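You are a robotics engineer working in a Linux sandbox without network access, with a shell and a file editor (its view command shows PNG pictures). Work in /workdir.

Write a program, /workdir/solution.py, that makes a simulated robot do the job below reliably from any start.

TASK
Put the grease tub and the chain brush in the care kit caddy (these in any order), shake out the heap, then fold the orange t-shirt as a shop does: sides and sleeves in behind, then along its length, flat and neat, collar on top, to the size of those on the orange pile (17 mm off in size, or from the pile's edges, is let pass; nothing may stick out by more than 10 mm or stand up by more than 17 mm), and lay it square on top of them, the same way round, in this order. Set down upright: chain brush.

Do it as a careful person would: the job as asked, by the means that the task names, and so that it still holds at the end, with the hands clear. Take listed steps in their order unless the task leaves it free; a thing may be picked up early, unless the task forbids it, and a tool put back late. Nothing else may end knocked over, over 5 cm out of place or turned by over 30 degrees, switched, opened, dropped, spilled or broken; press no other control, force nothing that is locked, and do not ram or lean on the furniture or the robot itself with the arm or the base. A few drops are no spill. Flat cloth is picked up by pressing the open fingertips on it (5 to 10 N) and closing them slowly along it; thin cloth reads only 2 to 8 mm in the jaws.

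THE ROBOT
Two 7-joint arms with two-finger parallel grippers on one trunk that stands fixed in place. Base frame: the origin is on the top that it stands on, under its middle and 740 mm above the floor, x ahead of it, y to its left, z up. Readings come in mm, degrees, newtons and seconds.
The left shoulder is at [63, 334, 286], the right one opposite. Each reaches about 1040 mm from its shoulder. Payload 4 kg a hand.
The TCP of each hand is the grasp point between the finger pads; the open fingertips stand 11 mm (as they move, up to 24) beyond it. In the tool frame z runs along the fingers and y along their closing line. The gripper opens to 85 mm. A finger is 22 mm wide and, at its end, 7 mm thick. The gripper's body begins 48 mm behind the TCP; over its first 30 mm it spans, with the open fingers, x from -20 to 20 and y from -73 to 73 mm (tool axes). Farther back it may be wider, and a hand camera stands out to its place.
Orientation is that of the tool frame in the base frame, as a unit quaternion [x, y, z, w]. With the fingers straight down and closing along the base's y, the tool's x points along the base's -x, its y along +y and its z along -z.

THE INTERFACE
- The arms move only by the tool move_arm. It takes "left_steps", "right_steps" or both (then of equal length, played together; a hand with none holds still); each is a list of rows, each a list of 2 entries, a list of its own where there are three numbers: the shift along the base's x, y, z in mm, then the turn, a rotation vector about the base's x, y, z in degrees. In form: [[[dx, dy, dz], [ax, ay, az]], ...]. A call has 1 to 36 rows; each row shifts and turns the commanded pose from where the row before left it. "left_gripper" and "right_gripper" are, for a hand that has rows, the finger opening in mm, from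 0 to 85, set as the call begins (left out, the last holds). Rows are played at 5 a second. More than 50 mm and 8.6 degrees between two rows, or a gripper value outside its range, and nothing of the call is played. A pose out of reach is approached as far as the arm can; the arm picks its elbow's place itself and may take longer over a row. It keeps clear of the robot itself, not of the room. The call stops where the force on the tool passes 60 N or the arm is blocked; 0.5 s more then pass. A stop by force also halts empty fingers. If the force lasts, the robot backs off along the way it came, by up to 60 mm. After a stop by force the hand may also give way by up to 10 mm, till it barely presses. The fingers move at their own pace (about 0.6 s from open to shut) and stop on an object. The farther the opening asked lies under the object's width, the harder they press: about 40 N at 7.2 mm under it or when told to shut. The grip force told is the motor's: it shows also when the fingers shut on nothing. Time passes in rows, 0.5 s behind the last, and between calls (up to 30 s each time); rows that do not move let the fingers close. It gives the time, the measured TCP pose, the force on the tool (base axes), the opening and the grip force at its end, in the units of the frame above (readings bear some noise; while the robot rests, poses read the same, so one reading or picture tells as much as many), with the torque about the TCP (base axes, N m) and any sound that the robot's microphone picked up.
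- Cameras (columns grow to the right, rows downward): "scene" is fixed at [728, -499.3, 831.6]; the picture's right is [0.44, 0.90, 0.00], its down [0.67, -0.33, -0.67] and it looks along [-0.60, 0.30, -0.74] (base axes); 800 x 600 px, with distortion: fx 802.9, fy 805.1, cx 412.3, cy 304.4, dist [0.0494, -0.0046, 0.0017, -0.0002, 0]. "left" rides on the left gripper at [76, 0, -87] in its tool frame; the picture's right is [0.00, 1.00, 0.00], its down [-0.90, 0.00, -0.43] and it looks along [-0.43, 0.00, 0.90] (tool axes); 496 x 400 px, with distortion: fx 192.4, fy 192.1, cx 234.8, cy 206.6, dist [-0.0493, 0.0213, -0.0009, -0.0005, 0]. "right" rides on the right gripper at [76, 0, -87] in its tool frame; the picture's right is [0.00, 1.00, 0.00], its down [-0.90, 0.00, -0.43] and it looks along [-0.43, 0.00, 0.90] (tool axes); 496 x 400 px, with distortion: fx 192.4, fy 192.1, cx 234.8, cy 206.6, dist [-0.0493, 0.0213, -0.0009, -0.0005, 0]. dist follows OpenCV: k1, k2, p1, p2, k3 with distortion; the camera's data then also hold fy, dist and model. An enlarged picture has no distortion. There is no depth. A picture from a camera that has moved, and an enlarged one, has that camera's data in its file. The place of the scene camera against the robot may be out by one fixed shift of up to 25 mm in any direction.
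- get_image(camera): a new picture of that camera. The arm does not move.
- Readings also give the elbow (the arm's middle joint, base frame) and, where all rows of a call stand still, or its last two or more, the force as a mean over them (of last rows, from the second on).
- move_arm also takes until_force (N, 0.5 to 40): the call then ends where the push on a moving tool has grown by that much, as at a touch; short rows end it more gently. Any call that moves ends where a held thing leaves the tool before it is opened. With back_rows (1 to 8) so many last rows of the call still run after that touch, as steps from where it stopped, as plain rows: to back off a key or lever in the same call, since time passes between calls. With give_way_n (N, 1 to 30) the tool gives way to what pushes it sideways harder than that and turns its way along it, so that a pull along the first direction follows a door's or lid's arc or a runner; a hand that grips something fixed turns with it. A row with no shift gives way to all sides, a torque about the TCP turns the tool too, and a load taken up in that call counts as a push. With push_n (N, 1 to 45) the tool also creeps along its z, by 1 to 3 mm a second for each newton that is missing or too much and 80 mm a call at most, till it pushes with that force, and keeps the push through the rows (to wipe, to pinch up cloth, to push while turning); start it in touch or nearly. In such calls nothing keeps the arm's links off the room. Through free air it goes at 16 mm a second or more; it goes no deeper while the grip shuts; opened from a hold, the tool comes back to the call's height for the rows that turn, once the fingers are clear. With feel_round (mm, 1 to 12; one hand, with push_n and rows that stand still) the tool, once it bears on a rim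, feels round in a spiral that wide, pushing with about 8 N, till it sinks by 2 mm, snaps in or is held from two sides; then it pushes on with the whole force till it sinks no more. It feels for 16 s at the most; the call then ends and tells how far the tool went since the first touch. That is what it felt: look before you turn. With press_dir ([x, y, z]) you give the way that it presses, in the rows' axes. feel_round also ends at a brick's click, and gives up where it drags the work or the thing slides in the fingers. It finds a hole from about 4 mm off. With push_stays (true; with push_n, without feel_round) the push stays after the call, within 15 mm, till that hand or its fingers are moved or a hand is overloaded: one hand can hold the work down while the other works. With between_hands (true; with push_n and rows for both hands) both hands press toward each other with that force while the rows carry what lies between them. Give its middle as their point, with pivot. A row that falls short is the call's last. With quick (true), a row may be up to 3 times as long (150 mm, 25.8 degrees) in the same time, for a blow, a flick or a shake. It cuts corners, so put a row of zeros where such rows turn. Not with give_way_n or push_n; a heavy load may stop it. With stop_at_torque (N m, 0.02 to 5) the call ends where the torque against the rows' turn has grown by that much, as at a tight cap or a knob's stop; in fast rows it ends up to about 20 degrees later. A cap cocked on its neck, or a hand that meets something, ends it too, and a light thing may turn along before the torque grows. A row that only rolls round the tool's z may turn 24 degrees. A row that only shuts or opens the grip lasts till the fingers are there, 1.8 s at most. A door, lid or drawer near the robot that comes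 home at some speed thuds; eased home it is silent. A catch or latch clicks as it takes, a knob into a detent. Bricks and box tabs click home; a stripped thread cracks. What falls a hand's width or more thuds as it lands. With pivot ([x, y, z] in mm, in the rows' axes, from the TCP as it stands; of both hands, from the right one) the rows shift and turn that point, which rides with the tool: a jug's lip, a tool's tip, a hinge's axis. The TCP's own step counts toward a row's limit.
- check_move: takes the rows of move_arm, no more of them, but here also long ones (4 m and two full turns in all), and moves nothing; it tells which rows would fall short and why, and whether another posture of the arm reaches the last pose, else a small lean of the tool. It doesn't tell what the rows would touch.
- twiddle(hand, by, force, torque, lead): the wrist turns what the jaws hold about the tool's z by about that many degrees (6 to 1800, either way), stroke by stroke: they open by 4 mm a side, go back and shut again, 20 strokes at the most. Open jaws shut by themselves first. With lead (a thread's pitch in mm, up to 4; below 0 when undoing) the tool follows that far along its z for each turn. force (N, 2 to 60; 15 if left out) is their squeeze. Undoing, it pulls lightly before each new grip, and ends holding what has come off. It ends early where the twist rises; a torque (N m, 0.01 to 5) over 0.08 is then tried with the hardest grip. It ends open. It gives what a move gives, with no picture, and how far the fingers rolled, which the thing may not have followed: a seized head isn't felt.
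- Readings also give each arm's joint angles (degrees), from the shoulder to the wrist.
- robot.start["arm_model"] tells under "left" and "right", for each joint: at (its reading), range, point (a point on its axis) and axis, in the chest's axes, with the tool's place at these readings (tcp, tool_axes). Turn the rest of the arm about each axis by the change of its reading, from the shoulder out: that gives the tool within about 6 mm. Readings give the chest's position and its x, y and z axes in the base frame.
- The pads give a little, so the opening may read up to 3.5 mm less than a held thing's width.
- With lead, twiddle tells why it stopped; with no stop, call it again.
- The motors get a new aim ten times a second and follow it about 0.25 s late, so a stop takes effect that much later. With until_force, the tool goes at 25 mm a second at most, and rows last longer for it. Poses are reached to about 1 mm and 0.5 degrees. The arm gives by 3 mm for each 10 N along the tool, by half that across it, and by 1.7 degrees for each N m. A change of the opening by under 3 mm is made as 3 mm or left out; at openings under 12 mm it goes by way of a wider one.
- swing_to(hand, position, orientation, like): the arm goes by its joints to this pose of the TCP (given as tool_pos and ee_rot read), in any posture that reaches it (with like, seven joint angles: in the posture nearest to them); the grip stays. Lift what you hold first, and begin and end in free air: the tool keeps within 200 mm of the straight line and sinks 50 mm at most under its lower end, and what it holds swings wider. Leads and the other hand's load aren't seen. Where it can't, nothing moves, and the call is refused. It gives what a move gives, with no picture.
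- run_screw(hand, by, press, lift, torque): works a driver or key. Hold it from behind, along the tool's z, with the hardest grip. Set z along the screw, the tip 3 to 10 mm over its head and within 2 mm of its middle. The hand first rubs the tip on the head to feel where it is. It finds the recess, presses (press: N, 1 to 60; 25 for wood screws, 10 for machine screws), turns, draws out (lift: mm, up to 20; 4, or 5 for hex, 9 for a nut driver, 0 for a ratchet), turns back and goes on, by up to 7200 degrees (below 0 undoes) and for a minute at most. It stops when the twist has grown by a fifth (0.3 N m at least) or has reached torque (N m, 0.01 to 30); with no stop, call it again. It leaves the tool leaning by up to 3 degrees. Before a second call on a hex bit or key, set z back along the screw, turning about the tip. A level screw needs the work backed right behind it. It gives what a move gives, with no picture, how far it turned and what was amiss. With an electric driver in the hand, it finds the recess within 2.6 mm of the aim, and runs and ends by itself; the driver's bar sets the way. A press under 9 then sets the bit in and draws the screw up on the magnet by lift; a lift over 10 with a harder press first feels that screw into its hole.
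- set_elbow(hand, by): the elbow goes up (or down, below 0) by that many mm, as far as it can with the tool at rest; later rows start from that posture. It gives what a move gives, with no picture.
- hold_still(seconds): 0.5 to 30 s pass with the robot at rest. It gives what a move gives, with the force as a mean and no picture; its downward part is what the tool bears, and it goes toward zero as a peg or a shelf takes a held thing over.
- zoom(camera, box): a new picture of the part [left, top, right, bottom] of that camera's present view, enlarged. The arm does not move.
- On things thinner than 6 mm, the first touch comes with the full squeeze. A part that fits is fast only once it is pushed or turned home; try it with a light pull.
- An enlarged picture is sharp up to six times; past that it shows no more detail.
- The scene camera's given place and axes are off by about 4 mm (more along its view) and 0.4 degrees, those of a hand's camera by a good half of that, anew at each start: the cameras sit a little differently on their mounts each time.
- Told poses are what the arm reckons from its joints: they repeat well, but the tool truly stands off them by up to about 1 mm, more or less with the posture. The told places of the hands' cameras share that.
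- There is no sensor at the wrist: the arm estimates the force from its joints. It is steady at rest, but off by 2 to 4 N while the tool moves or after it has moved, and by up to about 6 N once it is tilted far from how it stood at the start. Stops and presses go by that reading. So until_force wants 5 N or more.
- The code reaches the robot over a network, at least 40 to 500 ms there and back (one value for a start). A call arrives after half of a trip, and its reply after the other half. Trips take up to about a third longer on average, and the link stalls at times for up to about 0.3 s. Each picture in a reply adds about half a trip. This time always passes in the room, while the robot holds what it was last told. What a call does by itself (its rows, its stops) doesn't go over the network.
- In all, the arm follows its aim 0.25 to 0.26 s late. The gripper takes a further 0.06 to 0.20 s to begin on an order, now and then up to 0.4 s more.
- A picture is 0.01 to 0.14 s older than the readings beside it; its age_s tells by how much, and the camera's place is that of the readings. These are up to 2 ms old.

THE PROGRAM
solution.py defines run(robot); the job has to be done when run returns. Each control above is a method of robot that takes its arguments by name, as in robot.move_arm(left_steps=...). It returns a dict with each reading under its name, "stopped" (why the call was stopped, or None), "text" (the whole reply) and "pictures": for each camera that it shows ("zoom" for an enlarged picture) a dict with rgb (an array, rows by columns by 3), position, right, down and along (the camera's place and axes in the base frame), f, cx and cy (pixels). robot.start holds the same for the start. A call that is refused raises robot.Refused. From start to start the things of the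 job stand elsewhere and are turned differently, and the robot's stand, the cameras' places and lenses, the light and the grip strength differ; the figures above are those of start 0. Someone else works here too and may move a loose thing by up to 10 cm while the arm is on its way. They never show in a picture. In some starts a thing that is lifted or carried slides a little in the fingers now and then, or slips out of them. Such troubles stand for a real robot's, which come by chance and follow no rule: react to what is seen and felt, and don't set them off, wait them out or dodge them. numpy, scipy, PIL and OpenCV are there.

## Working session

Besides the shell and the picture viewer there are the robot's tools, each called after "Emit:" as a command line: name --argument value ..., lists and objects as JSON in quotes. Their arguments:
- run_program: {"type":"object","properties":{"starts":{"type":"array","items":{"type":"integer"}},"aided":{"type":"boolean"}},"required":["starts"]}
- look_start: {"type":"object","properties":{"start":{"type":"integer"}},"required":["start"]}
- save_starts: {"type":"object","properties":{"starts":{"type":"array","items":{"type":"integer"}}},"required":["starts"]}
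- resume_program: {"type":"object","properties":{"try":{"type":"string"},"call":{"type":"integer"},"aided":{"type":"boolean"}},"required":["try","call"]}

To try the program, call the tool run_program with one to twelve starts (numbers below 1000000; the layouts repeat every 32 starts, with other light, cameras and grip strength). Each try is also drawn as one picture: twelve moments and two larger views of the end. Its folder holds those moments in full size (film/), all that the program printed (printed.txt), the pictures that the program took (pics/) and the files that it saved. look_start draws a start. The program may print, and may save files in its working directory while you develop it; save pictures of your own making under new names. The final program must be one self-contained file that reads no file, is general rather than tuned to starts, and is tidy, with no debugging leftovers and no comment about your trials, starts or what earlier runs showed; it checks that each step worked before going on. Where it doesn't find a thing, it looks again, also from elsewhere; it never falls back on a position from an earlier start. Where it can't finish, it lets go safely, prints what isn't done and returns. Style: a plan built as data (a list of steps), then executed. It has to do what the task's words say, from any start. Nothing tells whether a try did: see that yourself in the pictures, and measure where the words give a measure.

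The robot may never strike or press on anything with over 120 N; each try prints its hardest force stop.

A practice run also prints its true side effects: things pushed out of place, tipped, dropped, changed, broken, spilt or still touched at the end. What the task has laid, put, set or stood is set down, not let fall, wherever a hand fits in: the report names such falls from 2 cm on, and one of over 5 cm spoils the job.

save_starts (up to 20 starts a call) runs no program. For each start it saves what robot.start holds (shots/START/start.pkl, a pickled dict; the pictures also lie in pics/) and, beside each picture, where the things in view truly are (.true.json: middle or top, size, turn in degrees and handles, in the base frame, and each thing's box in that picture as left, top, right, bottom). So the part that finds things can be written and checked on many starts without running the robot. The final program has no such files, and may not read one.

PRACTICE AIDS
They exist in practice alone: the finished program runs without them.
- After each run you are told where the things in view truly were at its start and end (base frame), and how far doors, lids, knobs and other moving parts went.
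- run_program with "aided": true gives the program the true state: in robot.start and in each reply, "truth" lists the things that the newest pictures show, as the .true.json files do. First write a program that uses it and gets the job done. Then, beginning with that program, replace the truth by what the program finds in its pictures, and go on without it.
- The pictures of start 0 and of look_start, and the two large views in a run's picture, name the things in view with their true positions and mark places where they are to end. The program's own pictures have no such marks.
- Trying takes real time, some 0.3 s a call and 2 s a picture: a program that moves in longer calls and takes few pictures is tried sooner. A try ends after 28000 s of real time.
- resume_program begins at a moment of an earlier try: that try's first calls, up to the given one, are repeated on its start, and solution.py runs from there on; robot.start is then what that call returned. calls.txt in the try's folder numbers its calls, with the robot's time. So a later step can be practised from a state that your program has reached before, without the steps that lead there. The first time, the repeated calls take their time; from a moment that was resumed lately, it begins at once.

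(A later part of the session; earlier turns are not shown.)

```bash
cd /workdir && cat src/d_handling.py src/h_fold.py src/i_pile.py src/y_plan.py src/z_dev.py
```

```text
# ---------------------------------------------------------------------------------------------
# Looking at cloth and taking hold of it
# ---------------------------------------------------------------------------------------------
CAMERA_OUT, CAMERA_UP = 76.0, 111.0


def nearest_yaw(hand, xy, direction, near, turns=(0, 180)):
    """The yaw along a line that lies nearest to another one and within the wrist's range."""
    outward = heading(np.asarray(xy[:2]) - FOOT[hand])
    return min((in_range(hand, xy, direction + turn) for turn in turns),
               key=lambda yaw: abs(yaw - near) + 1000 * (abs(yaw - outward) > 155))


def viewpoint(centre, height, yaw):
    """The stop at which a hand's camera stands over a place."""
    return [*(np.asarray(centre, float) + (0.08 * height - CAMERA_OUT) * toward(yaw)), height - CAMERA_UP, yaw]


def close_view(arms, camera, low, high, z):
    """An enlarged picture of a part of the bench."""
    corners = [[u, v, z] for u in (low[0], high[0]) for v in (low[1], high[1])]
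    return arms.look(camera, arms.look(camera).box_round(corners))


def close_look(arms, camera, low, high, z=2.0):
    return close_view(arms, camera, low, high, z).plan(low, high, z)


def reach_down(arms, spots, opening, level=0.0):
    """Sets open fingertips on the cloth. A spot is [u, v, yaw]."""
    paths = arms.plan({hand: [[u, v, level + 55, yaw], [u, v, level, yaw]] for hand, (u, v, yaw) in spots.items()},
                      opening, level=True)
    for hand, path in paths.items():
        last = moved(path[-1], up=11 * abs(np.sin(np.radians(path[-1][4:] @ toward(path[-1][3])))) - 0.5)
        paths[hand] = [*path[:-2], moved(last, up=50), moved(last, up=12), last]
    arms.go(paths, grip=opening, step=[STEP] * (len(paths[hand]) - 1) + [7])


def pinch(arms, spots, opening=40, level=0.0):
    """Pinches the cloth and tells whether each hand has it."""
    reach_down(arms, spots, opening, level)
    arms.grip(list(spots), 0)
    return all(holds_cloth(arms, hand) for hand in spots)


def take_edges(arms, spots, inward, opening=32, level=0.0):
    """Pinches the cloth's edge; a hand that has missed it tries again, farther in."""
    for depth in (0, 6, 13):
        missing = {hand: (*(spot[:2] + depth * inward[hand]), spot[2]) for hand, spot in spots.items()}
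        if depth:
            missing = {hand: spot for hand, spot in missing.items() if not holds_cloth(arms, hand)}
        if pinch(arms, missing, opening, level):
            return
    raise Trouble("the cloth's edge could not be pinched")


def holds_cloth(arms, hand):
    return 1.0 < arms.gap(hand) < 20


def check_hold(arms, hands):
    if not all(holds_cloth(arms, hand) for hand in hands):
        raise Trouble("the cloth has slipped from the fingers")


def shake(arms, across, times=2):
    """Both hands flick the hanging cloth to and fro."""
    swings = [(-50, 0), (50, -50)] * times + [(0, 0), (0, 0)]
    arms.go({hand: [moved(arms.aim[hand], out * across, up) for out, up in swings] for hand in HANDS}, step=149, quick=True)


def span(arms):
    return norm(arms.aim["right"][:3] - arms.aim["left"][:3])


def draw_taut(arms, most):
    """Moves the hands apart until the cloth between them is straight. Tells whether it is."""
    apart = unit(arms.aim["right"][:2] - arms.aim["left"][:2])
    ways = {"left": -apart, "right": apart}
    by = (most - span(arms)) / 2
    taut = arms.go({hand: moved(arms.aim[hand], by * way) for hand, way in ways.items()}, step=4, until_force=7)
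    if taut:
        arms.go({hand: moved(arms.aim[hand], -2.5 * way) for hand, way in ways.items()})
    return taut


def pair(centre, angle, width, z, yaws):
    """Stops for both hands, side by side: angle is the direction from the left one to the right one."""
    return {hand: [*(np.asarray(centre) + side * width / 2 * toward(angle)), z, yaw]
            for hand, side, yaw in zip(HANDS, (-1, 1), yaws)}


def in_turn(*pairs):
    return {hand: [stops[hand] for stops in pairs] for hand in HANDS}


# ---------------------------------------------------------------------------------------------
# Folding
# ---------------------------------------------------------------------------------------------
ARCH = np.array([[0.12, 0.45], [0.3, 0.85], [0.5, 1.0], [0.7, 0.8], [0.88, 0.3], [1.0, 0.0]])
SIDE_FOLD, LENGTH_FOLD = 97.0, -235.0


def cloth_points(job):
    """The places that the shirt covers, in its own frame."""
    plan, mask = job.sight
    return job.shirt.own(plan.grid[opened(mask, 3)])


def turn_over(arms, targets, heights):
    """Carries the pinched cloth over in an arch, to a stop for each hand."""
    stops = {}
    for hand, target in targets.items():
        start = arms.aim[hand][:4]
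        stops[hand] = [moved(start + (target - start) * share, up=heights[hand] * rise) for share, rise in ARCH]
    arms.travel(stops, step=30)
    check_hold(arms, targets)


def fold_side(job, side):
    """Folds one side with its sleeve in over the back."""
    arms, shirt = job.arms, job.shirt
    own = cloth_points(job) * [side, 1]
    hem = np.percentile(own[(own[:, 0] > 120) & (own[:, 0] < 145), 1], 0.3)
    edge = own[abs(own[:, 1] - hem - 22) < 10, 0].max()
    upper = own[own[:, 1] > -175]
    reach = upper @ [1, 0.15]
    cuff = upper[reach > reach.max() - 3].mean(0)
    grips = {"left": (edge - 6, hem + 18), "right": (cuff[0] - 7, cuff[1] - 4)}
    log("grips", side, np.round(list(grips.values())).tolist()) #DEV
    spots = {hand: (*shirt.place(side * x, y), shirt.angle) for hand, (x, y) in grips.items()}
    arms.travel({hand: [u, v, 130, yaw] for hand, (u, v, yaw) in spots.items()})
    take_edges(arms, spots, {hand: -side * shirt.across for hand in HANDS})
    grips["left"] = (HALF_BODY + 1, hem + 18)
    if cuff[0] > 205:
        grips["right"] = (233, -112)
    turn_over(arms, {hand: np.array([*shirt.place(side * (2 * SIDE_FOLD - x), y), level, shirt.angle])
                     for (hand, (x, y)), level in zip(grips.items(), (9, 12))},
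              {"left": 45, "right": 0.7 * (grips["right"][0] - SIDE_FOLD)})
    arms.grip(HANDS, 30)
    survey(job)


def fold_length(job):
    """Folds the hem up to the shoulders."""
    arms, shirt = job.arms, job.shirt
    own = cloth_points(job)
    sides = np.percentile(own[own[:, 1] < -380, 0], [99.5, 0.5])
    grips = {hand: (x, own[abs(own[:, 0] - x) < 10, 1].min() + 4) for hand, x in zip(HANDS, sides + [-24, 24])}
    log("grips", np.round(list(grips.values())).tolist(), sides.round()) #DEV
    yaws = {"left": shirt.angle + 90, "right": shirt.angle + 270}
    spots = {hand: (*shirt.place(x, y), yaws[hand]) for hand, (x, y) in grips.items()}
    arms.travel({"left": [[60, 330, 250, -20], [*spots["left"][:2], 100, yaws["left"]]],
                 "right": [[250, 80, 250, 130], [*spots["right"][:2], 100, yaws["right"]]]})
    take_edges(arms, spots, {hand: shirt.along for hand in HANDS}, 36)
    middle = np.percentile(own[abs(own[:, 1] + 100) < 50, 0], [0.5, 99.5]).mean()
    turn_over(arms, {hand: np.array([*shirt.place(x - sides.mean() + middle, 2 * LENGTH_FOLD - y), 18, yaws[hand]])
                     for hand, (x, y) in grips.items()}, {hand: 140 for hand in HANDS})
    arms.grip(HANDS, 30)
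    arms.travel({"left": [moved(arms.aim["left"][:4], up=90), [*shirt.place(100, -200), 250, 0]],
                 "right": [moved(arms.aim["right"][:4], up=130), [380, 0, 260, 120]]})
    survey(job, -120, 400, 15)


# ---------------------------------------------------------------------------------------------
# Onto the pile
# ---------------------------------------------------------------------------------------------
PILE_AREA = ((-560.0, BENCH_EDGE), (-60.0, 220.0))
PILE_TOP = 62.0


def pass_post(arms, direction, yaw):
    """Swings the left arm between its own foot and the post, to the given side of them."""
    arms.swing("left", np.array([*(FOOT["left"] + 235 * toward(direction)), 385, direction + yaw, 0, 0]))


def go_round(arms, first, last, yaw):
    arms.travel({"left": [*(FOOT["left"] + 235 * toward(first)), 385, first + yaw]})
    pass_post(arms, last, yaw)


def find_pile(job):
    arms = job.arms
    go_round(arms, -20, -100, -20)
    arms.travel({"left": viewpoint((-270, -30), 480, -120)})
    plan = arms.look("left").plan(*PILE_AREA, PILE_TOP - 10, 2)
    centre = plan.grid[cloth_mask(plan)].mean(0)
    arms.travel({"left": viewpoint(centre, 420, -120)})
    plan = close_look(arms, "left", centre - 190, centre + 190, PILE_TOP - 10)
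    mask = cloth_mask(plan)
    centre = plan.grid[mask].mean(0)
    fits = [fit_outline(plan, mask, FOLDED, Frame(centre + 113 * toward(angle), angle)) for angle in (60, 90, 120)]
    job.pile, misfit = min(fits, key=lambda fit: np.abs(fit[1]).mean())
    log("pile", job.pile.origin.round(), round(job.pile.angle, 1), np.abs(misfit).mean().round(1)) #DEV
    go_round(arms, -100, -20, -20)


def round_the_post(hand, poses):
    """The most that an elbow may swivel on the way to the pile: the right arm has to bend round the post."""
    return np.interp(poses[:, 2], [80, 190, 300], [-62, -45, -20] if hand == "right" else [17, 17, 17])


def hanging(centre, facing, width, z):
    """Stops for both hands as they hold the package by its fold, its chest facing a direction."""
    return pair(centre, facing - 90, width, z, (facing - 270, facing + 90))


def carry_to_pile(job, width):
    arms, pile = job.arms, job.pile
    arms.steer(in_turn(hanging((150, 200), 150, width, 310), hanging((10, 150), 125, width, 310),
                       hanging((-110, 75), 110, width, 310), hanging(pile.place(0, -30), pile.angle, width, 310)),
               round_the_post, step=35, spacing=70)


def lower_onto_pile(job, width):
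    arms, pile = job.arms, job.pile
    way = ((0, 290), (0, 267), (-15, 247), (-55, 217), (-110, 172), (-155, 124), (-185, 90), (-198, 74))
    arms.steer(in_turn(*[hanging(pile.place(0, y), pile.angle, width, z) for y, z in way]), round_the_post, step=20)


def turn_package(job):
    """Pinches the fold at both corners and turns the package over, so that its chest lies on top."""
    arms, shirt = job.arms, job.shirt
    own = cloth_points(job)
    sides = np.percentile(own[own[:, 1] < np.percentile(own[:, 1], 15), 0], [0.5, 99.5])
    grips = {hand: (x, own[abs(own[:, 0] - x) < 10, 1].min() + 5) for hand, x in zip(HANDS, sides[::-1] + [-19, 19])}
    log("grips", np.round(list(grips.values())).tolist(), sides.round(), np.percentile(own[:, 1], 99.9).round()) #DEV
    yaws = {"left": shirt.angle + 90, "right": shirt.angle + 270}
    spots = {hand: (*shirt.place(x, y), yaws[hand]) for hand, (x, y) in grips.items()}
    arms.travel({"left": [[130, 300, 250, -20], [*spots["left"][:2], 100, yaws["left"]]],
                 "right": [[300, 60, 250, 130], [*spots["right"][:2], 100, yaws["right"]]]}, grip=36)
    take_edges(arms, spots, {hand: shirt.along for hand in HANDS}, 36, 4)
    way = ((-10, 70), (-30, 150), (-50, 205), (-45, 220), (-15, 205), (20, 175), (70, 122), (115, 66), (140, 30), (152, 12))
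    arms.travel({hand: [moved(arms.aim[hand][:4], y * shirt.along, z - 4) for y, z in way] for hand in HANDS}, step=40)
    check_hold(arms, HANDS)
    arms.grip(HANDS, 36)
    arms.go({hand: [moved(arms.aim[hand], up=8), moved(arms.aim[hand], 22 * shirt.along, 14), moved(arms.aim[hand], 22 * shirt.along, 60)] for hand in HANDS}, step=12)
    job.shirt = Frame(shirt.place(sides.mean(), -265), shirt.angle + 180)
    arms.travel({"left": [moved(arms.aim["left"][:4], up=60), [*shirt.place(100, -200), 250, 0]],
                 "right": [moved(arms.aim["right"][:4], up=90), [380, 0, 260, 120]]})
    survey(job, -110, 400, 22)


def lay_on_pile(job):
    pass


def release(job):
    arms, pile = job.arms, job.pile
    width = span(arms)
    arms.grip(HANDS, 36)
    arms.go({hand: [moved(arms.aim[hand], up=8), moved(arms.aim[hand], -22 * pile.along, 14), moved(arms.aim[hand], -22 * pile.along, 50)] for hand in HANDS}, step=12)
    withdraw(job, width)


def withdraw(job, width):
    arms, pile = job.arms, job.pile
    arms.steer(in_turn(*[hanging(pile.place(0, y), pile.angle, width, z) for y, z in ((-160, 150), (-60, 290))]), round_the_post, spacing=70)
    arms.steer({"right": [[-50, 110, 300, 190], [200, 150, 300, 150]]}, round_the_post, spacing=70)


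def stereo(arms, centre, z, yaw, hand="left"):
    views = []
    for side in (0, -1, 1):
        arms.travel({hand: viewpoint(centre + side * 70 * left_of(toward(yaw)), z + 330, yaw)})
        if not side:
            arms.untwist(hand)
        corners = [[*(centre + [a, b]), z] for a in (-150, 150) for b in (-150, 150)]
        views.append(arms.look(hand, arms.look(hand).box_round(corners)))
    return views


def look_at_pile(job):
    stereo(job.arms, job.pile.place(0, -115), 80, -120)


# ---------------------------------------------------------------------------------------------
# The plan
# ---------------------------------------------------------------------------------------------
PLAN = [
    ("make room", make_room, ()),
    ("find the care kit", look_over_kit, ()),
    ("put the grease tub in the caddy", stow, (TUB,)),
    ("put the chain brush in the caddy", stow, (BRUSH,)),
    ("open the heap", open_heap, ()),
    ("shake the shirt by its sleeves", shake_by_sleeves, ()),
    ("shake the shirt by its hem", shake_by_hem, ()),
    ("lay the shirt face down", lay_face_down, ()),
    ("fold the first side in", fold_side, (-1,)),
    ("fold the second side in", fold_side, (1,)),
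    ("fold the shirt along its length", fold_length, ()),
    ("find the pile", find_pile, ()),
    ("lay the shirt on the pile", lay_on_pile, ()),
    ("look at the pile", look_at_pile, ()),
]


class Job:
    """What is known about the bench."""

    def __init__(self, robot):
        self.arms = Arms(robot)
        self.caddy, self.bottles, self.places = None, [], {}
        self.shirt, self.sight, self.pile = None, None, None


def run(robot):
    job = Job(robot)
    for name, action, arguments in PLAN:
        for attempt in range(3):
            log("==", name, "call", DEV.get("calls", 0), "pic", DEV["n"]) #DEV
            dev_save(job, name) #DEV
            try:
                action(job, *arguments)
                break
            except Trouble as trouble:
                print("TROUBLE", name, trouble)
                log("TROUBLE", trouble) #DEV
                if action is not stow:
                    return
                job.arms.grip(["right"], arguments[0]["size"][0] + 20)
                job.arms.go({"right": backed_off(job.arms.aim["right"], 80)})
                look_over_kit(job)


import pickle, time, builtins
def log(*a):
    with open("log.txt", "a") as f: builtins.print(*a, file=f)
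DEV = {"n": 0, "t": time.time(), "truth": None}
def dev_shirt(reply):
    for t in reply.get("truth") or []:
        if t["name"] == "orange t-shirt":
            DEV["truth"] = t
            return t
def dev_corners():
    t = DEV["truth"]
    return np.array([BENCH.T @ c for c in t["own_corners"] + [t["neck"]]])
def trace_move(arms, chains, first, reply, before, options):
    for line in reply["text"].split("\n"):
        if not line.startswith(("left_", "right_", "time_s", "chest", "left joints", "right joints", "stopped in row 1 (", "stops so")):
            log("   >", line[:200])
    n = len(next(iter(chains.values()))[first:first + 37])
    full = {h: chains[h][first:first + 37] if h in chains else np.tile(arms.aim[h], (n, 1)) for h in HANDS}
    sw = {h: np.linspace(arms.chain[h].swivel(before[h]), arms.chain[h].swivel(arms.joints(h)), n) for h in HANDS}
    DEV["calls"] = DEV.get("calls", 0) + 1
    for h in chains:
        c = full[h]
        cl = clearances(h, c, arms.gap(h), sw[h], arms.things, arm_balls(other(h), full[other(h)], arms.gap(other(h)), sw[other(h)])[0])
        tight = {k: (int(v.min()), int(v.argmin())) for k, v in cl.items() if v.min() < 10}
        q = arms.measured(h)
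        log("#%d %s %2d r%3.0f t%.1f" % (DEV["calls"], h[0], len(c) - 1, time.time() - DEV["t"], reply["time_s"]), np.round(q).astype(int).tolist(),
              "e%.1f" % norm(q[:3] - arms.aim[h][:3]), "F", np.round(arms.force(h)).astype(int).tolist(), "gap", arms.gap(h),
              options or "", "sw%d" % np.degrees(sw[h][-1]), "q", " ".join("%d" % j for j in arms.joints(h)), ("TIGHT %s" % tight) if tight else "")
    DEV["t"] = time.time()
def trace_picture(arms, camera, box, reply):
    DEV["n"] += 1
    DEV["calls"] = DEV.get("calls", 0) + 1
    t = dev_shirt(reply)
    log("#%d pic" % DEV["calls"], DEV["n"], camera, "zoom" if box is not None else "", *([np.round(dev_corners()).astype(int).tolist(), "open", t["lies_open"], "top", t["top_z"]] if t else []))
    p = dict(reply["pictures"][camera if box is None else "zoom"])
    p["rgb"] = cv2.imencode(".png", p["rgb"])[1]
    pickle.dump({"pic": p, "truth": reply.get("truth"), "aim": arms.aim, "camera": camera}, open("p%03d.pkl" % DEV["n"], "wb"))
    DEV["t"] = time.time()
def dev_draw(name, plan, mask=None, points=(), lines=()):
    im = np.ascontiguousarray(plan.rgb[:, :, ::-1])
    if mask is not None:
        cv2.drawContours(im, cv2.findContours(mask.astype(np.uint8), cv2.RETR_LIST, cv2.CHAIN_APPROX_NONE)[0], -1, (255, 255, 0), 1)
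    px = lambda p: np.round((np.asarray(p)[..., :2] - plan.low) / plan.scale).astype(np.int32)
    for l in lines:
        cv2.polylines(im, [px(l)], True, (255, 0, 0), 1)
    for p in points:
        cv2.circle(im, tuple(px(p).tolist()), 4, (0, 255, 0), -1)
    cv2.imwrite("d%03d_%s.jpg" % (DEV["n"], name), im[::-1])

def dev_thing(robot, name, key="centre"):
    for t in robot.start.get("truth") or []:
        if t["name"] == name and key in t:
            return BENCH.T @ t[key]
def dev_variant(robot, n):
    return int(abs(robot.start["left_tool_pos"][0] + robot.start["right_tool_pos"][1]) * 10) % n

def dev_save(job, name):
    fr = lambda f: None if f is None else (f.origin.round(1).tolist(), round(float(f.angle), 2))
    state = {"name": name, "call": DEV.get("calls", 0), "time": job.arms.reading["time_s"], "caddy": fr(job.caddy), "bottles": [(c.round().tolist(), h) for c, h in job.bottles],
             "places": {k: fr(f) for k, f in job.places.items()}, "shirt": fr(job.shirt), "pile": fr(job.pile),
             "aim": {h: q.round(2).tolist() for h, q in job.arms.aim.items()}}
    with open("states.txt", "a") as f: builtins.print(repr(state), file=f)
def dev_job(robot):
    dev_resume(robot)
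    job = Job(robot)
    st = min(DEV_STATES, key=lambda s: sum(norm(np.array(s["aim"][h][:3]) - job.arms.aim[h][:3]) for h in HANDS) + abs(s.get("time", robot.start["time_s"]) - robot.start["time_s"]) * 100)
    fr = lambda f: None if f is None else Frame(*f)
    job.caddy, job.shirt, job.pile = fr(st["caddy"]), fr(st["shirt"]), fr(st["pile"])
    job.bottles = [(np.array(c), h) for c, h in st["bottles"]]
    job.places = {k: fr(f) for k, f in st["places"].items()}
    job.arms.things = kit_rods(job)
    DEV["calls"] = st["call"]; DEV["start"] = st["run"]
    log("resumed", st["run"], st["name"], st["call"], robot.start["time_s"])
    return job
def dev_resume(robot, arms=None):
    if "arm_model" not in robot.start:
        robot.start["arm_model"] = DEV_MODEL
DEV_MODEL = {'left': {'at': [46.39, 37.13, 1.99, 43.58, -1.21, 99.3, 134.96], 'range': [[-175.0, 175.0], [-126.0, 126.0], [-175.0, 175.0], [2.0, 145.0], [-175.0, 175.0], [-117.0, 117.0], [-175.0, 175.0]], 'point': [[60.0, 330.0, -128.3], [63.9, 333.7, 0.0], [156.1, 246.2, 167.8], [239.2, 149.7, 335.4], [380.1, -0.3, 369.0], [453.9, -74.3, 386.1], [453.8, -74.5, 218.6]], 'axis': [[0.0, 0.0, -1.0], [0.7241, 0.6897, 0.0], [0.4163, -0.4371, 0.7973], [0.7046, 0.7093, 0.0209], [0.6977, -0.6978, 0.1618], [0.7071, 0.7071, 0.0001], [0.0001, 0.0, -1.0]], 'slides': [False, False, False, False, False, False, False], 'tcp': [453.8, -74.5, 76.6], 'tool_axes': [[-1.0, -0.0006, -0.0001], [-0.0006, 1.0, 0.0], [0.0001, 0.0, -1.0]]}, 'right': {'at': [-13.77, 17.53, 31.51, 77.56, -9.08, 87.4, -135.48], 'range': [[-175.0, 175.0], [-126.0, 126.0], [-175.0, 175.0], [2.0, 145.0], [-175.0, 175.0], [-117.0, 117.0], [-175.0, 175.0]], 'point': [[60.0, -330.0, -128.3], [58.7, -335.2, 0.0], [118.7, -356.5, 200.6], [184.7, -367.0, 400.3], [337.6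, -508.4, 389.8], [413.2, -582.5, 385.0], [413.3, -582.3, 217.6]], 'axis': [[0.0, 0.0, 1.0], [0.238, 0.9713, 0.0], [-0.2925, 0.0717, -0.9536], [0.6869, 0.7095, -0.1574], [-0.7126, 0.7001, 0.0453], [0.7008, 0.7134, 0.0003], [-0.0002, -0.0002, 1.0]], 'slides': [False, False, False, False, False, False, False], 'tcp': [413.4, -582.3, 75.5], 'tool_axes': [[-1.0, -0.0005, -0.0002], [-0.0005, 1.0, 0.0002], [0.0002, 0.0002, -1.0]]}}
```

```bash
cd /workdir && cat src/c_vision.py src/e_shirt.py src/g_spread.py
```

```text
# ---------------------------------------------------------------------------------------------
# Pictures
# ---------------------------------------------------------------------------------------------
class View:
    """A picture with its camera, in the bench frame."""

    def __init__(self, picture):
        self.rgb = np.ascontiguousarray(picture["rgb"])
        self.eye = BENCH.T @ picture["position"]
        self.axes = np.array([picture["right"], picture["down"], picture["along"]]) @ BENCH
        self.matrix = np.array([[picture["f"], 0, picture["cx"]],
                                [0, picture.get("fy", picture["f"]), picture["cy"]], [0, 0, 1.0]])
        self.dist = np.zeros(5) if picture.get("dist") is None else np.array(picture["dist"], float)

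    def project(self, points):
        local = (np.asarray(points, float) - self.eye) @ self.axes.T
        depth = np.maximum(local[..., 2], 1e-3)
        x, y = np.clip(local[..., 0] / depth, -3, 3), np.clip(local[..., 1] / depth, -3, 3)
        k1, k2, p1, p2, k3 = self.dist
        r2 = x * x + y * y
        gain = 1 + np.minimum(r2, 3) * (k1 + np.minimum(r2, 3) * (k2 + np.minimum(r2, 3) * k3))
        x, y = (x * gain + 2 * p1 * x * y + p2 * (r2 + 2 * x * x),
                y * gain + p1 * (r2 + 2 * y * y) + 2 * p2 * x * y)
        return np.stack([x, y], -1) * np.diag(self.matrix)[:2] + self.matrix[:2, 2]

    def rays(self, pixels):
        flat = cv2.undistortPoints(np.asarray(pixels, float).reshape(-1, 1, 2), self.matrix, self.dist)[:, 0]
        return np.column_stack([flat, np.ones(len(flat))]) @ self.axes

    def on_level(self, pixels, z):
        rays = self.rays(pixels)
        return (self.eye + rays * ((z - self.eye[2]) / np.minimum(rays[:, 2:], -1e-3)))[:, :2]

    def box_round(self, points, border=6):
        pixels = self.project(points)
        size = self.rgb.shape[1::-1]
        return [*np.clip(pixels.min(0) - border, 0, size), *np.clip(pixels.max(0) + border, 0, size)]

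    def plan(self, low, high, z, scale=1.0):
        return Plan(self, low, high, z, scale)


class Plan:
    """A picture laid onto the level z, seen from above: columns along u, rows along v."""

    def __init__(self, view, low, high, z, scale):
        self.low, self.scale, self.eye, self.z = np.array(low, float), scale, view.eye, z
        u, v = np.meshgrid(np.arange(low[0], high[0], scale), np.arange(low[1], high[1], scale))
        pixels = view.project(np.stack([u, v, np.full_like(u, z)], -1)).astype(np.float32)
        self.grid = np.stack([u, v], -1)
        self.rgb = cv2.remap(view.rgb, pixels[..., 0], pixels[..., 1], cv2.INTER_LINEAR)
        self.seen = np.all((pixels > 1) & (pixels < np.array(view.rgb.shape[1::-1]) - 2), -1)

    def place(self, pixels):
        return self.low + np.asarray(pixels, float) * self.scale

    def sample(self, image, points, order=1):
        index = (np.asarray(points) - self.low) / self.scale
        return ndimage.map_coordinates(image, [index[..., 1], index[..., 0]], order=order, mode="nearest")


def disc(radius):
    size = 2 * int(round(radius)) + 1
    return cv2.getStructuringElement(cv2.MORPH_ELLIPSE, (size, size))


def opened(mask, radius):
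    return cv2.morphologyEx(mask.astype(np.uint8), cv2.MORPH_OPEN, disc(radius)) > 0


def closed(mask, radius):
    return cv2.morphologyEx(mask.astype(np.uint8), cv2.MORPH_CLOSE, disc(radius)) > 0


def closed_grey(image, radius):
    return cv2.morphologyEx(image, cv2.MORPH_CLOSE, disc(radius))


def grown(mask, radius):
    return cv2.dilate(mask.astype(np.uint8), disc(radius)) > 0


def blobs(mask, least):
    """The connected parts of a mask with at least so many pixels, the largest first."""
    count, labels, stats, _ = cv2.connectedComponentsWithStats(mask.astype(np.uint8))
    order = 1 + np.argsort(-stats[1:, cv2.CC_STAT_AREA])
    return [labels == k for k in order if stats[k, cv2.CC_STAT_AREA] >= least]


def warm_hue(rgb):
    """Hue from red (0) to yellow (1), saturation and redness of each pixel."""
    r, g, b = cv2.split(cv2.GaussianBlur(rgb, (0, 0), 0.8).astype(np.float32))
    return (g - b) / np.maximum(r - b, 1), (r - b) / np.maximum(r, 1), r


def orange(rgb):
    hue, saturation, red = warm_hue(rgb)
    return (hue < 0.46) & (hue > 0.05) & (saturation > 0.5) & (red > 38)


def cloth_mask(plan):
    """The largest orange patch of a plan, its print included."""
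    parts = blobs(opened(orange(plan.rgb) & plan.seen, 1), 400 / plan.scale ** 2)
    if not parts:
        raise Trouble("the shirt is not in view")
    return ndimage.binary_fill_holes(closed(parts[0], 3 / plan.scale))


def cloth_tip(plan, mask, direction, sharp=0.0):
    """The corner that reaches farthest in a direction, and the way it points.
    sharp favours pointed corners over round folds."""
    mask = opened(mask, 1.5 / plan.scale)
    points = plan.grid[mask]
    score = points @ unit(direction)
    if sharp:
        score += sharp * plan.scale * ndimage.distance_transform_edt(~opened(mask, 22 / plan.scale))[mask]
    tip = points[score > score.max() - 2].mean(0)
    for _ in range(2):
        near = points[norm(points - tip) < 28]
        outward = unit(tip - near.mean(0))
        reach = near @ outward
        tip = near[reach > reach.max() - 1].mean(0)
    return tip, outward


def lowest_hanging(view, xy, top):
    """The height of the lower end of the cloth that hangs from the place xy."""
    rows, columns = np.nonzero(opened(orange(view.rgb), 1))
    if len(rows) < 50:
        raise Trouble("no shirt hangs from the hand")
    rays = view.rays(np.column_stack([columns, rows]))
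    reach = (rays[:, :2] @ (xy - view.eye[:2])) / np.sum(rays[:, :2] ** 2, 1)
    points = view.eye + rays * reach[:, None]
    near = (reach > 0) & (norm(points[:, :2] - xy) < 110) & (points[:, 2] < top)
    if near.sum() < 50:
        raise Trouble("no shirt hangs from the hand")
    return np.sort(points[near, 2])[5]


def relief(views, points, levels, window=7):
    """The height at each of a grid of places: the level at which the views agree best."""
    def grain(view, z):
        pixels = view.project(np.dstack([points, np.full(points.shape[:2], z)])).astype(np.float32)
        grey = np.log(cv2.remap(view.rgb, pixels[..., 0], pixels[..., 1], cv2.INTER_LINEAR).sum(2) + 30.0)
        detail = ndimage.gaussian_filter(grey, 0.8) - ndimage.gaussian_filter(grey, 3.5)
        return detail / np.sqrt(ndimage.gaussian_filter(detail ** 2, window / 2) + 1e-6)

    scores = []
    for z in levels:
        first, *others = [grain(view, z) for view in views]
        scores.append(ndimage.gaussian_filter(first * sum(others), window))
    scores = ndimage.gaussian_filter1d(scores, 1, axis=0)
    return ndimage.median_filter(np.asarray(levels)[np.argmax(scores, 0)], 7)


# ---------------------------------------------------------------------------------------------
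# The shirt's own frame: x across it, y from the hem to the collar, the origin at the collar's top
# ---------------------------------------------------------------------------------------------
HALF_BODY, BODY_LENGTH, NECK_HALF = 157.0, 440.0, 55.0


class Frame:
    """A place and a direction on the bench."""

    def __init__(self, origin, angle):
        self.origin, self.angle = np.array(origin, float), angle
        self.along = toward(angle)
        self.across = left_of(self.along)

    def place(self, x, y):
        return self.origin + np.multiply.outer(x, self.across) + np.multiply.outer(y, self.along)

    def own(self, points):
        return (np.asarray(points) - self.origin) @ np.column_stack([self.across, self.along])


def depth_map(plan, mask):
    """How far each place lies inside a patch (mm), below zero outside it."""
    inside, outside = ndimage.distance_transform_edt(mask), ndimage.distance_transform_edt(~mask)
    return ndimage.gaussian_filter(np.where(mask, inside - 0.5, 0.5 - outside), 1) * plan.scale


def fit_outline(plan, mask, outline, guess):
    """The frame in which the points of an outline lie best on the patch's edge, and how far off each is."""
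    depth = depth_map(plan, mask)

    def misfit(p):
        return plan.sample(depth, Frame(p[:2], p[2]).place(*outline.T))

    p = [*guess.origin, guess.angle]
    for scale in (15, 4):
        p = least_squares(misfit, p, loss="cauchy", f_scale=scale, x_scale=[1, 1, 0.3], diff_step=1e-3).x
    return Frame(p[:2], p[2]), misfit(p)


def both_sides(*lines):
    half = np.vstack([np.linspace(a, b, int(norm(np.subtract(b, a)) / 10) + 2) for a, b in lines])
    return np.vstack([half, half * [-1, 1]])


SPREAD = both_sides([(HALF_BODY, -395), (HALF_BODY, -215)], [(NECK_HALF + 15, -13), (130, -38)], [(0, -6), (30, -4)])
FOLDED = both_sides([(89, -190), (89, -35)], [(0, -217), (65, -216)], [(66, -13), (82, -22)], [(0, -13), (25, -11)])


# ---------------------------------------------------------------------------------------------
# From the heap to the flat shirt
# ---------------------------------------------------------------------------------------------
CLOTH_AREA = ((-90.0, -130.0), (520.0, WALL))
LAY_ANGLE, HEM_SPAN = -17.0, 292.0


def make_room(job):
    """Takes the left hand out of the right one's way."""
    job.arms.travel({"left": [[200, 300, 356, -90], [-50, 180, 306, -60]]}, grip=40)
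    job.arms.untwist("left")


def free_length(job):
    """How far along the wall the bench is clear of the care kit."""
    return min([centre[0] for centre, height in job.bottles if height > 50] + [job.caddy.origin[0] - CADDY_SIZE[0] / 2 - 20])


def find_heap(job):
    """A close look at the heap, from above."""
    arms = job.arms
    arms.things = kit_rods(job)
    arms.travel({"right": [330, 100, 376, 90]}, grip=40)
    arms.untwist("right")
    plan = arms.look("right").plan(*CLOTH_AREA, 20, 2)
    centre = plan.grid[cloth_mask(plan)].mean(0)
    arms.travel({"right": viewpoint(centre + [-20, 30], 360, 100)})
    plan = close_look(arms, "right", centre - 180, centre + 180)
    return plan, cloth_mask(plan)


def open_heap(job):
    """Lifts the heap by a sleeve and by a fold, and draws it out so that the other sleeve lies free."""
    arms = job.arms
    plan, mask = find_heap(job)
    centre = plan.grid[mask].mean(0)
    tip, tip_out = cloth_tip(plan, mask, toward(113), 3)
    fold, fold_out = cloth_tip(plan, mask, toward(heading(tip - centre) + 80))
    dev_draw("heap", plan, mask, [tip, fold]) #DEV
    tip, fold = tip - 11 * tip_out, fold - 15 * fold_out
    left_yaw = nearest_yaw("left", fold, heading(fold_out), 0)
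    right_yaw = nearest_yaw("right", tip, heading(tip_out), 90)
    arms.travel({"right": [centre[0] + 130, 250, 250, 100], "left": [*fold, 150, left_yaw]})
    take_edges(arms, {"left": (*fold, left_yaw)}, {"left": -fold_out}, 40)
    aside = fold + 10 * fold_out
    arms.travel({"left": [*aside, 12, left_yaw], "right": [*tip, 100, right_yaw]})
    take_edges(arms, {"right": (*tip, right_yaw)}, {"right": -tip_out}, 34)
    arms.travel({"left": [[*aside, 76, left_yaw], [max(centre[0] - 150, 20), 250, 236, 0], [60, 260, 476, 0], [60, 120, 476, 0]],
                 "right": [[*(tip + [10, -10]), 86, right_yaw], [centre[0] + 110, 290, 236, 45], [390, 260, 476, 0], [390, 120, 476, 0]]})
    arms.travel({"left": [[60, 150, 416, 0], [60, 380, 176, 0], [70, 385, 21, 0]],
                 "right": [[390, 150, 416, 0], [390, 380, 176, 0], [380, 380, 116, 0]]}, step=40)
    check_hold(arms, HANDS)
    arms.grip(["left"], 40)


def shake_by_sleeves(job):
    """Takes the other sleeve as well, shakes the shirt and lays it down with its hem to the wall."""
    arms = job.arms
    arms.travel({"left": [moved(arms.aim["left"][:4], (-5, -10), 105), viewpoint((140, 150), 330, -60)]})
    plan = close_look(arms, "left", (0, 20), (330, 330))
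    mask = cloth_mask(plan)
    tip, out = cloth_tip(plan, mask, (-0.2, -1), 1)
    dev_draw("apex", plan, mask, [tip, tip - 15 * out]) #DEV
    spot = tip - 14 * out
    yaw = nearest_yaw("left", spot, heading(out), 60)
    arms.travel({"left": [*spot, 150, yaw]})
    take_edges(arms, {"left": (*spot, yaw)}, {"left": -out}, 40)
    arms.travel({"left": [[*spot, 146, yaw], [-30, 290, 406, 0]], "right": [[400, 350, 226, 0], [440, 290, 406, 0]]})
    shake(arms, toward(90))
    way = [(355, 376), (350, 345), (290, 300), (180, 186)]
    arms.travel({"left": [[-30, v, z, 0] for v, z in way] + [[-10, 195, 15, 0]],
                 "right": [[440, v, z, 0] for v, z in way] + [[min(free_length(job), 410), 205, 15, 0]]}, step=40)
    check_hold(arms, HANDS)
    arms.grip(HANDS, 40)


def shake_by_hem(job):
    """Takes the hem's corners and shakes the shirt out."""
    arms = job.arms
    arms.travel({"left": [moved(arms.aim["left"][:4], up=120), viewpoint((200, 320), 380, -90)],
                 "right": [moved(arms.aim["right"][:4], up=140), [440, 150, 200, 100]]})
    plan = close_look(arms, "left", (-30, 200), (450, WALL))
    mask = cloth_mask(plan)
    corners = {hand: cloth_tip(plan, mask, (0.6 * side, 1), 1)[0] for hand, side in zip(HANDS, (-1, 1))}
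    dev_draw("hem", plan, mask, list(corners.values())) #DEV
    log("hem span", norm(corners["right"] - corners["left"])) #DEV
    along = unit(corners["right"] - corners["left"])
    spots = {hand: (*(corners[hand] + side * 12 * along - left_of(along)), heading(along) + turn)
             for hand, side, turn in (("left", 1, 0), ("right", -1, 180))}
    arms.travel({hand: [u, v, 130, yaw] for hand, (u, v, yaw) in spots.items()})
    arms.untwist("right")
    take_edges(arms, spots, {hand: -left_of(along) for hand in HANDS})
    middle, yaws = min(190, free_length(job) - 215), (0, 180)
    arms.travel(in_turn(pair((middle, 340), 0, HEM_SPAN - 7, 150, yaws), pair((middle, 300), 0, HEM_SPAN, 480, yaws)))
    shake(arms, toward(90))
    check_hold(arms, HANDS)


def lay_face_down(job):
    """Lays the hanging shirt along the bench, collar first."""
    arms = job.arms
    line = Frame((np.interp(free_length(job), [353, 403, 503], [-42, -15, 60]), 243), LAY_ANGLE)

    def hands(centre, z, turn=LAY_ANGLE - 90):
        return pair(centre, turn, HEM_SPAN, z, (turn, turn + 180))

    arms.travel(in_turn(hands((200, 230), 480, -20), hands((200, 230), 480, -40), hands((200, 220), 480, -60),
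                        hands((215, 210), 480, -80), hands((250, 190), 480, -95), hands(line.place(0, 350), 470)))
    arms.travel(in_turn(hands(line.place(0, 410), 450), hands(line.place(0, 410), 425)), step=15)
    arms.travel(in_turn(*[hands(line.place(x, y), z) for x, y, z in ((0, 300, 360), (15, 140, 225), (10, 30, 80), (0, -12, 6))]), step=45)
    check_hold(arms, HANDS)
    arms.grip(HANDS, 40)
    job.shirt = Frame(line.place(0, BODY_LENGTH - 25), LAY_ANGLE)
    plan, mask = survey(job)
    job.shirt, misfit = fit_outline(plan, mask, SPREAD, job.shirt)
    log("frame", job.shirt.origin.round(), round(job.shirt.angle, 1), "misfit", np.percentile(np.abs(misfit), [50, 80, 95]).round(1)) #DEV


def survey(job, y=-220, height=520, z=6.0):
    """Takes both hands away from the shirt and looks at it from above."""
    arms = job.arms
    arms.travel({"left": [moved(arms.aim["left"][:4], up=100), viewpoint(job.shirt.place(0, y) - [0, 25], height, -90)],
                 "right": [moved(arms.aim["right"][:4], up=130), [450, -40, 260, 20]]})
    for hand in HANDS:
        arms.untwist(hand, 25)
    plan = close_look(arms, "left", np.add(CLOTH_AREA[0], [-60, 0]), CLOTH_AREA[1], z)
    job.sight = plan, cloth_mask(plan)
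    return job.sight
```

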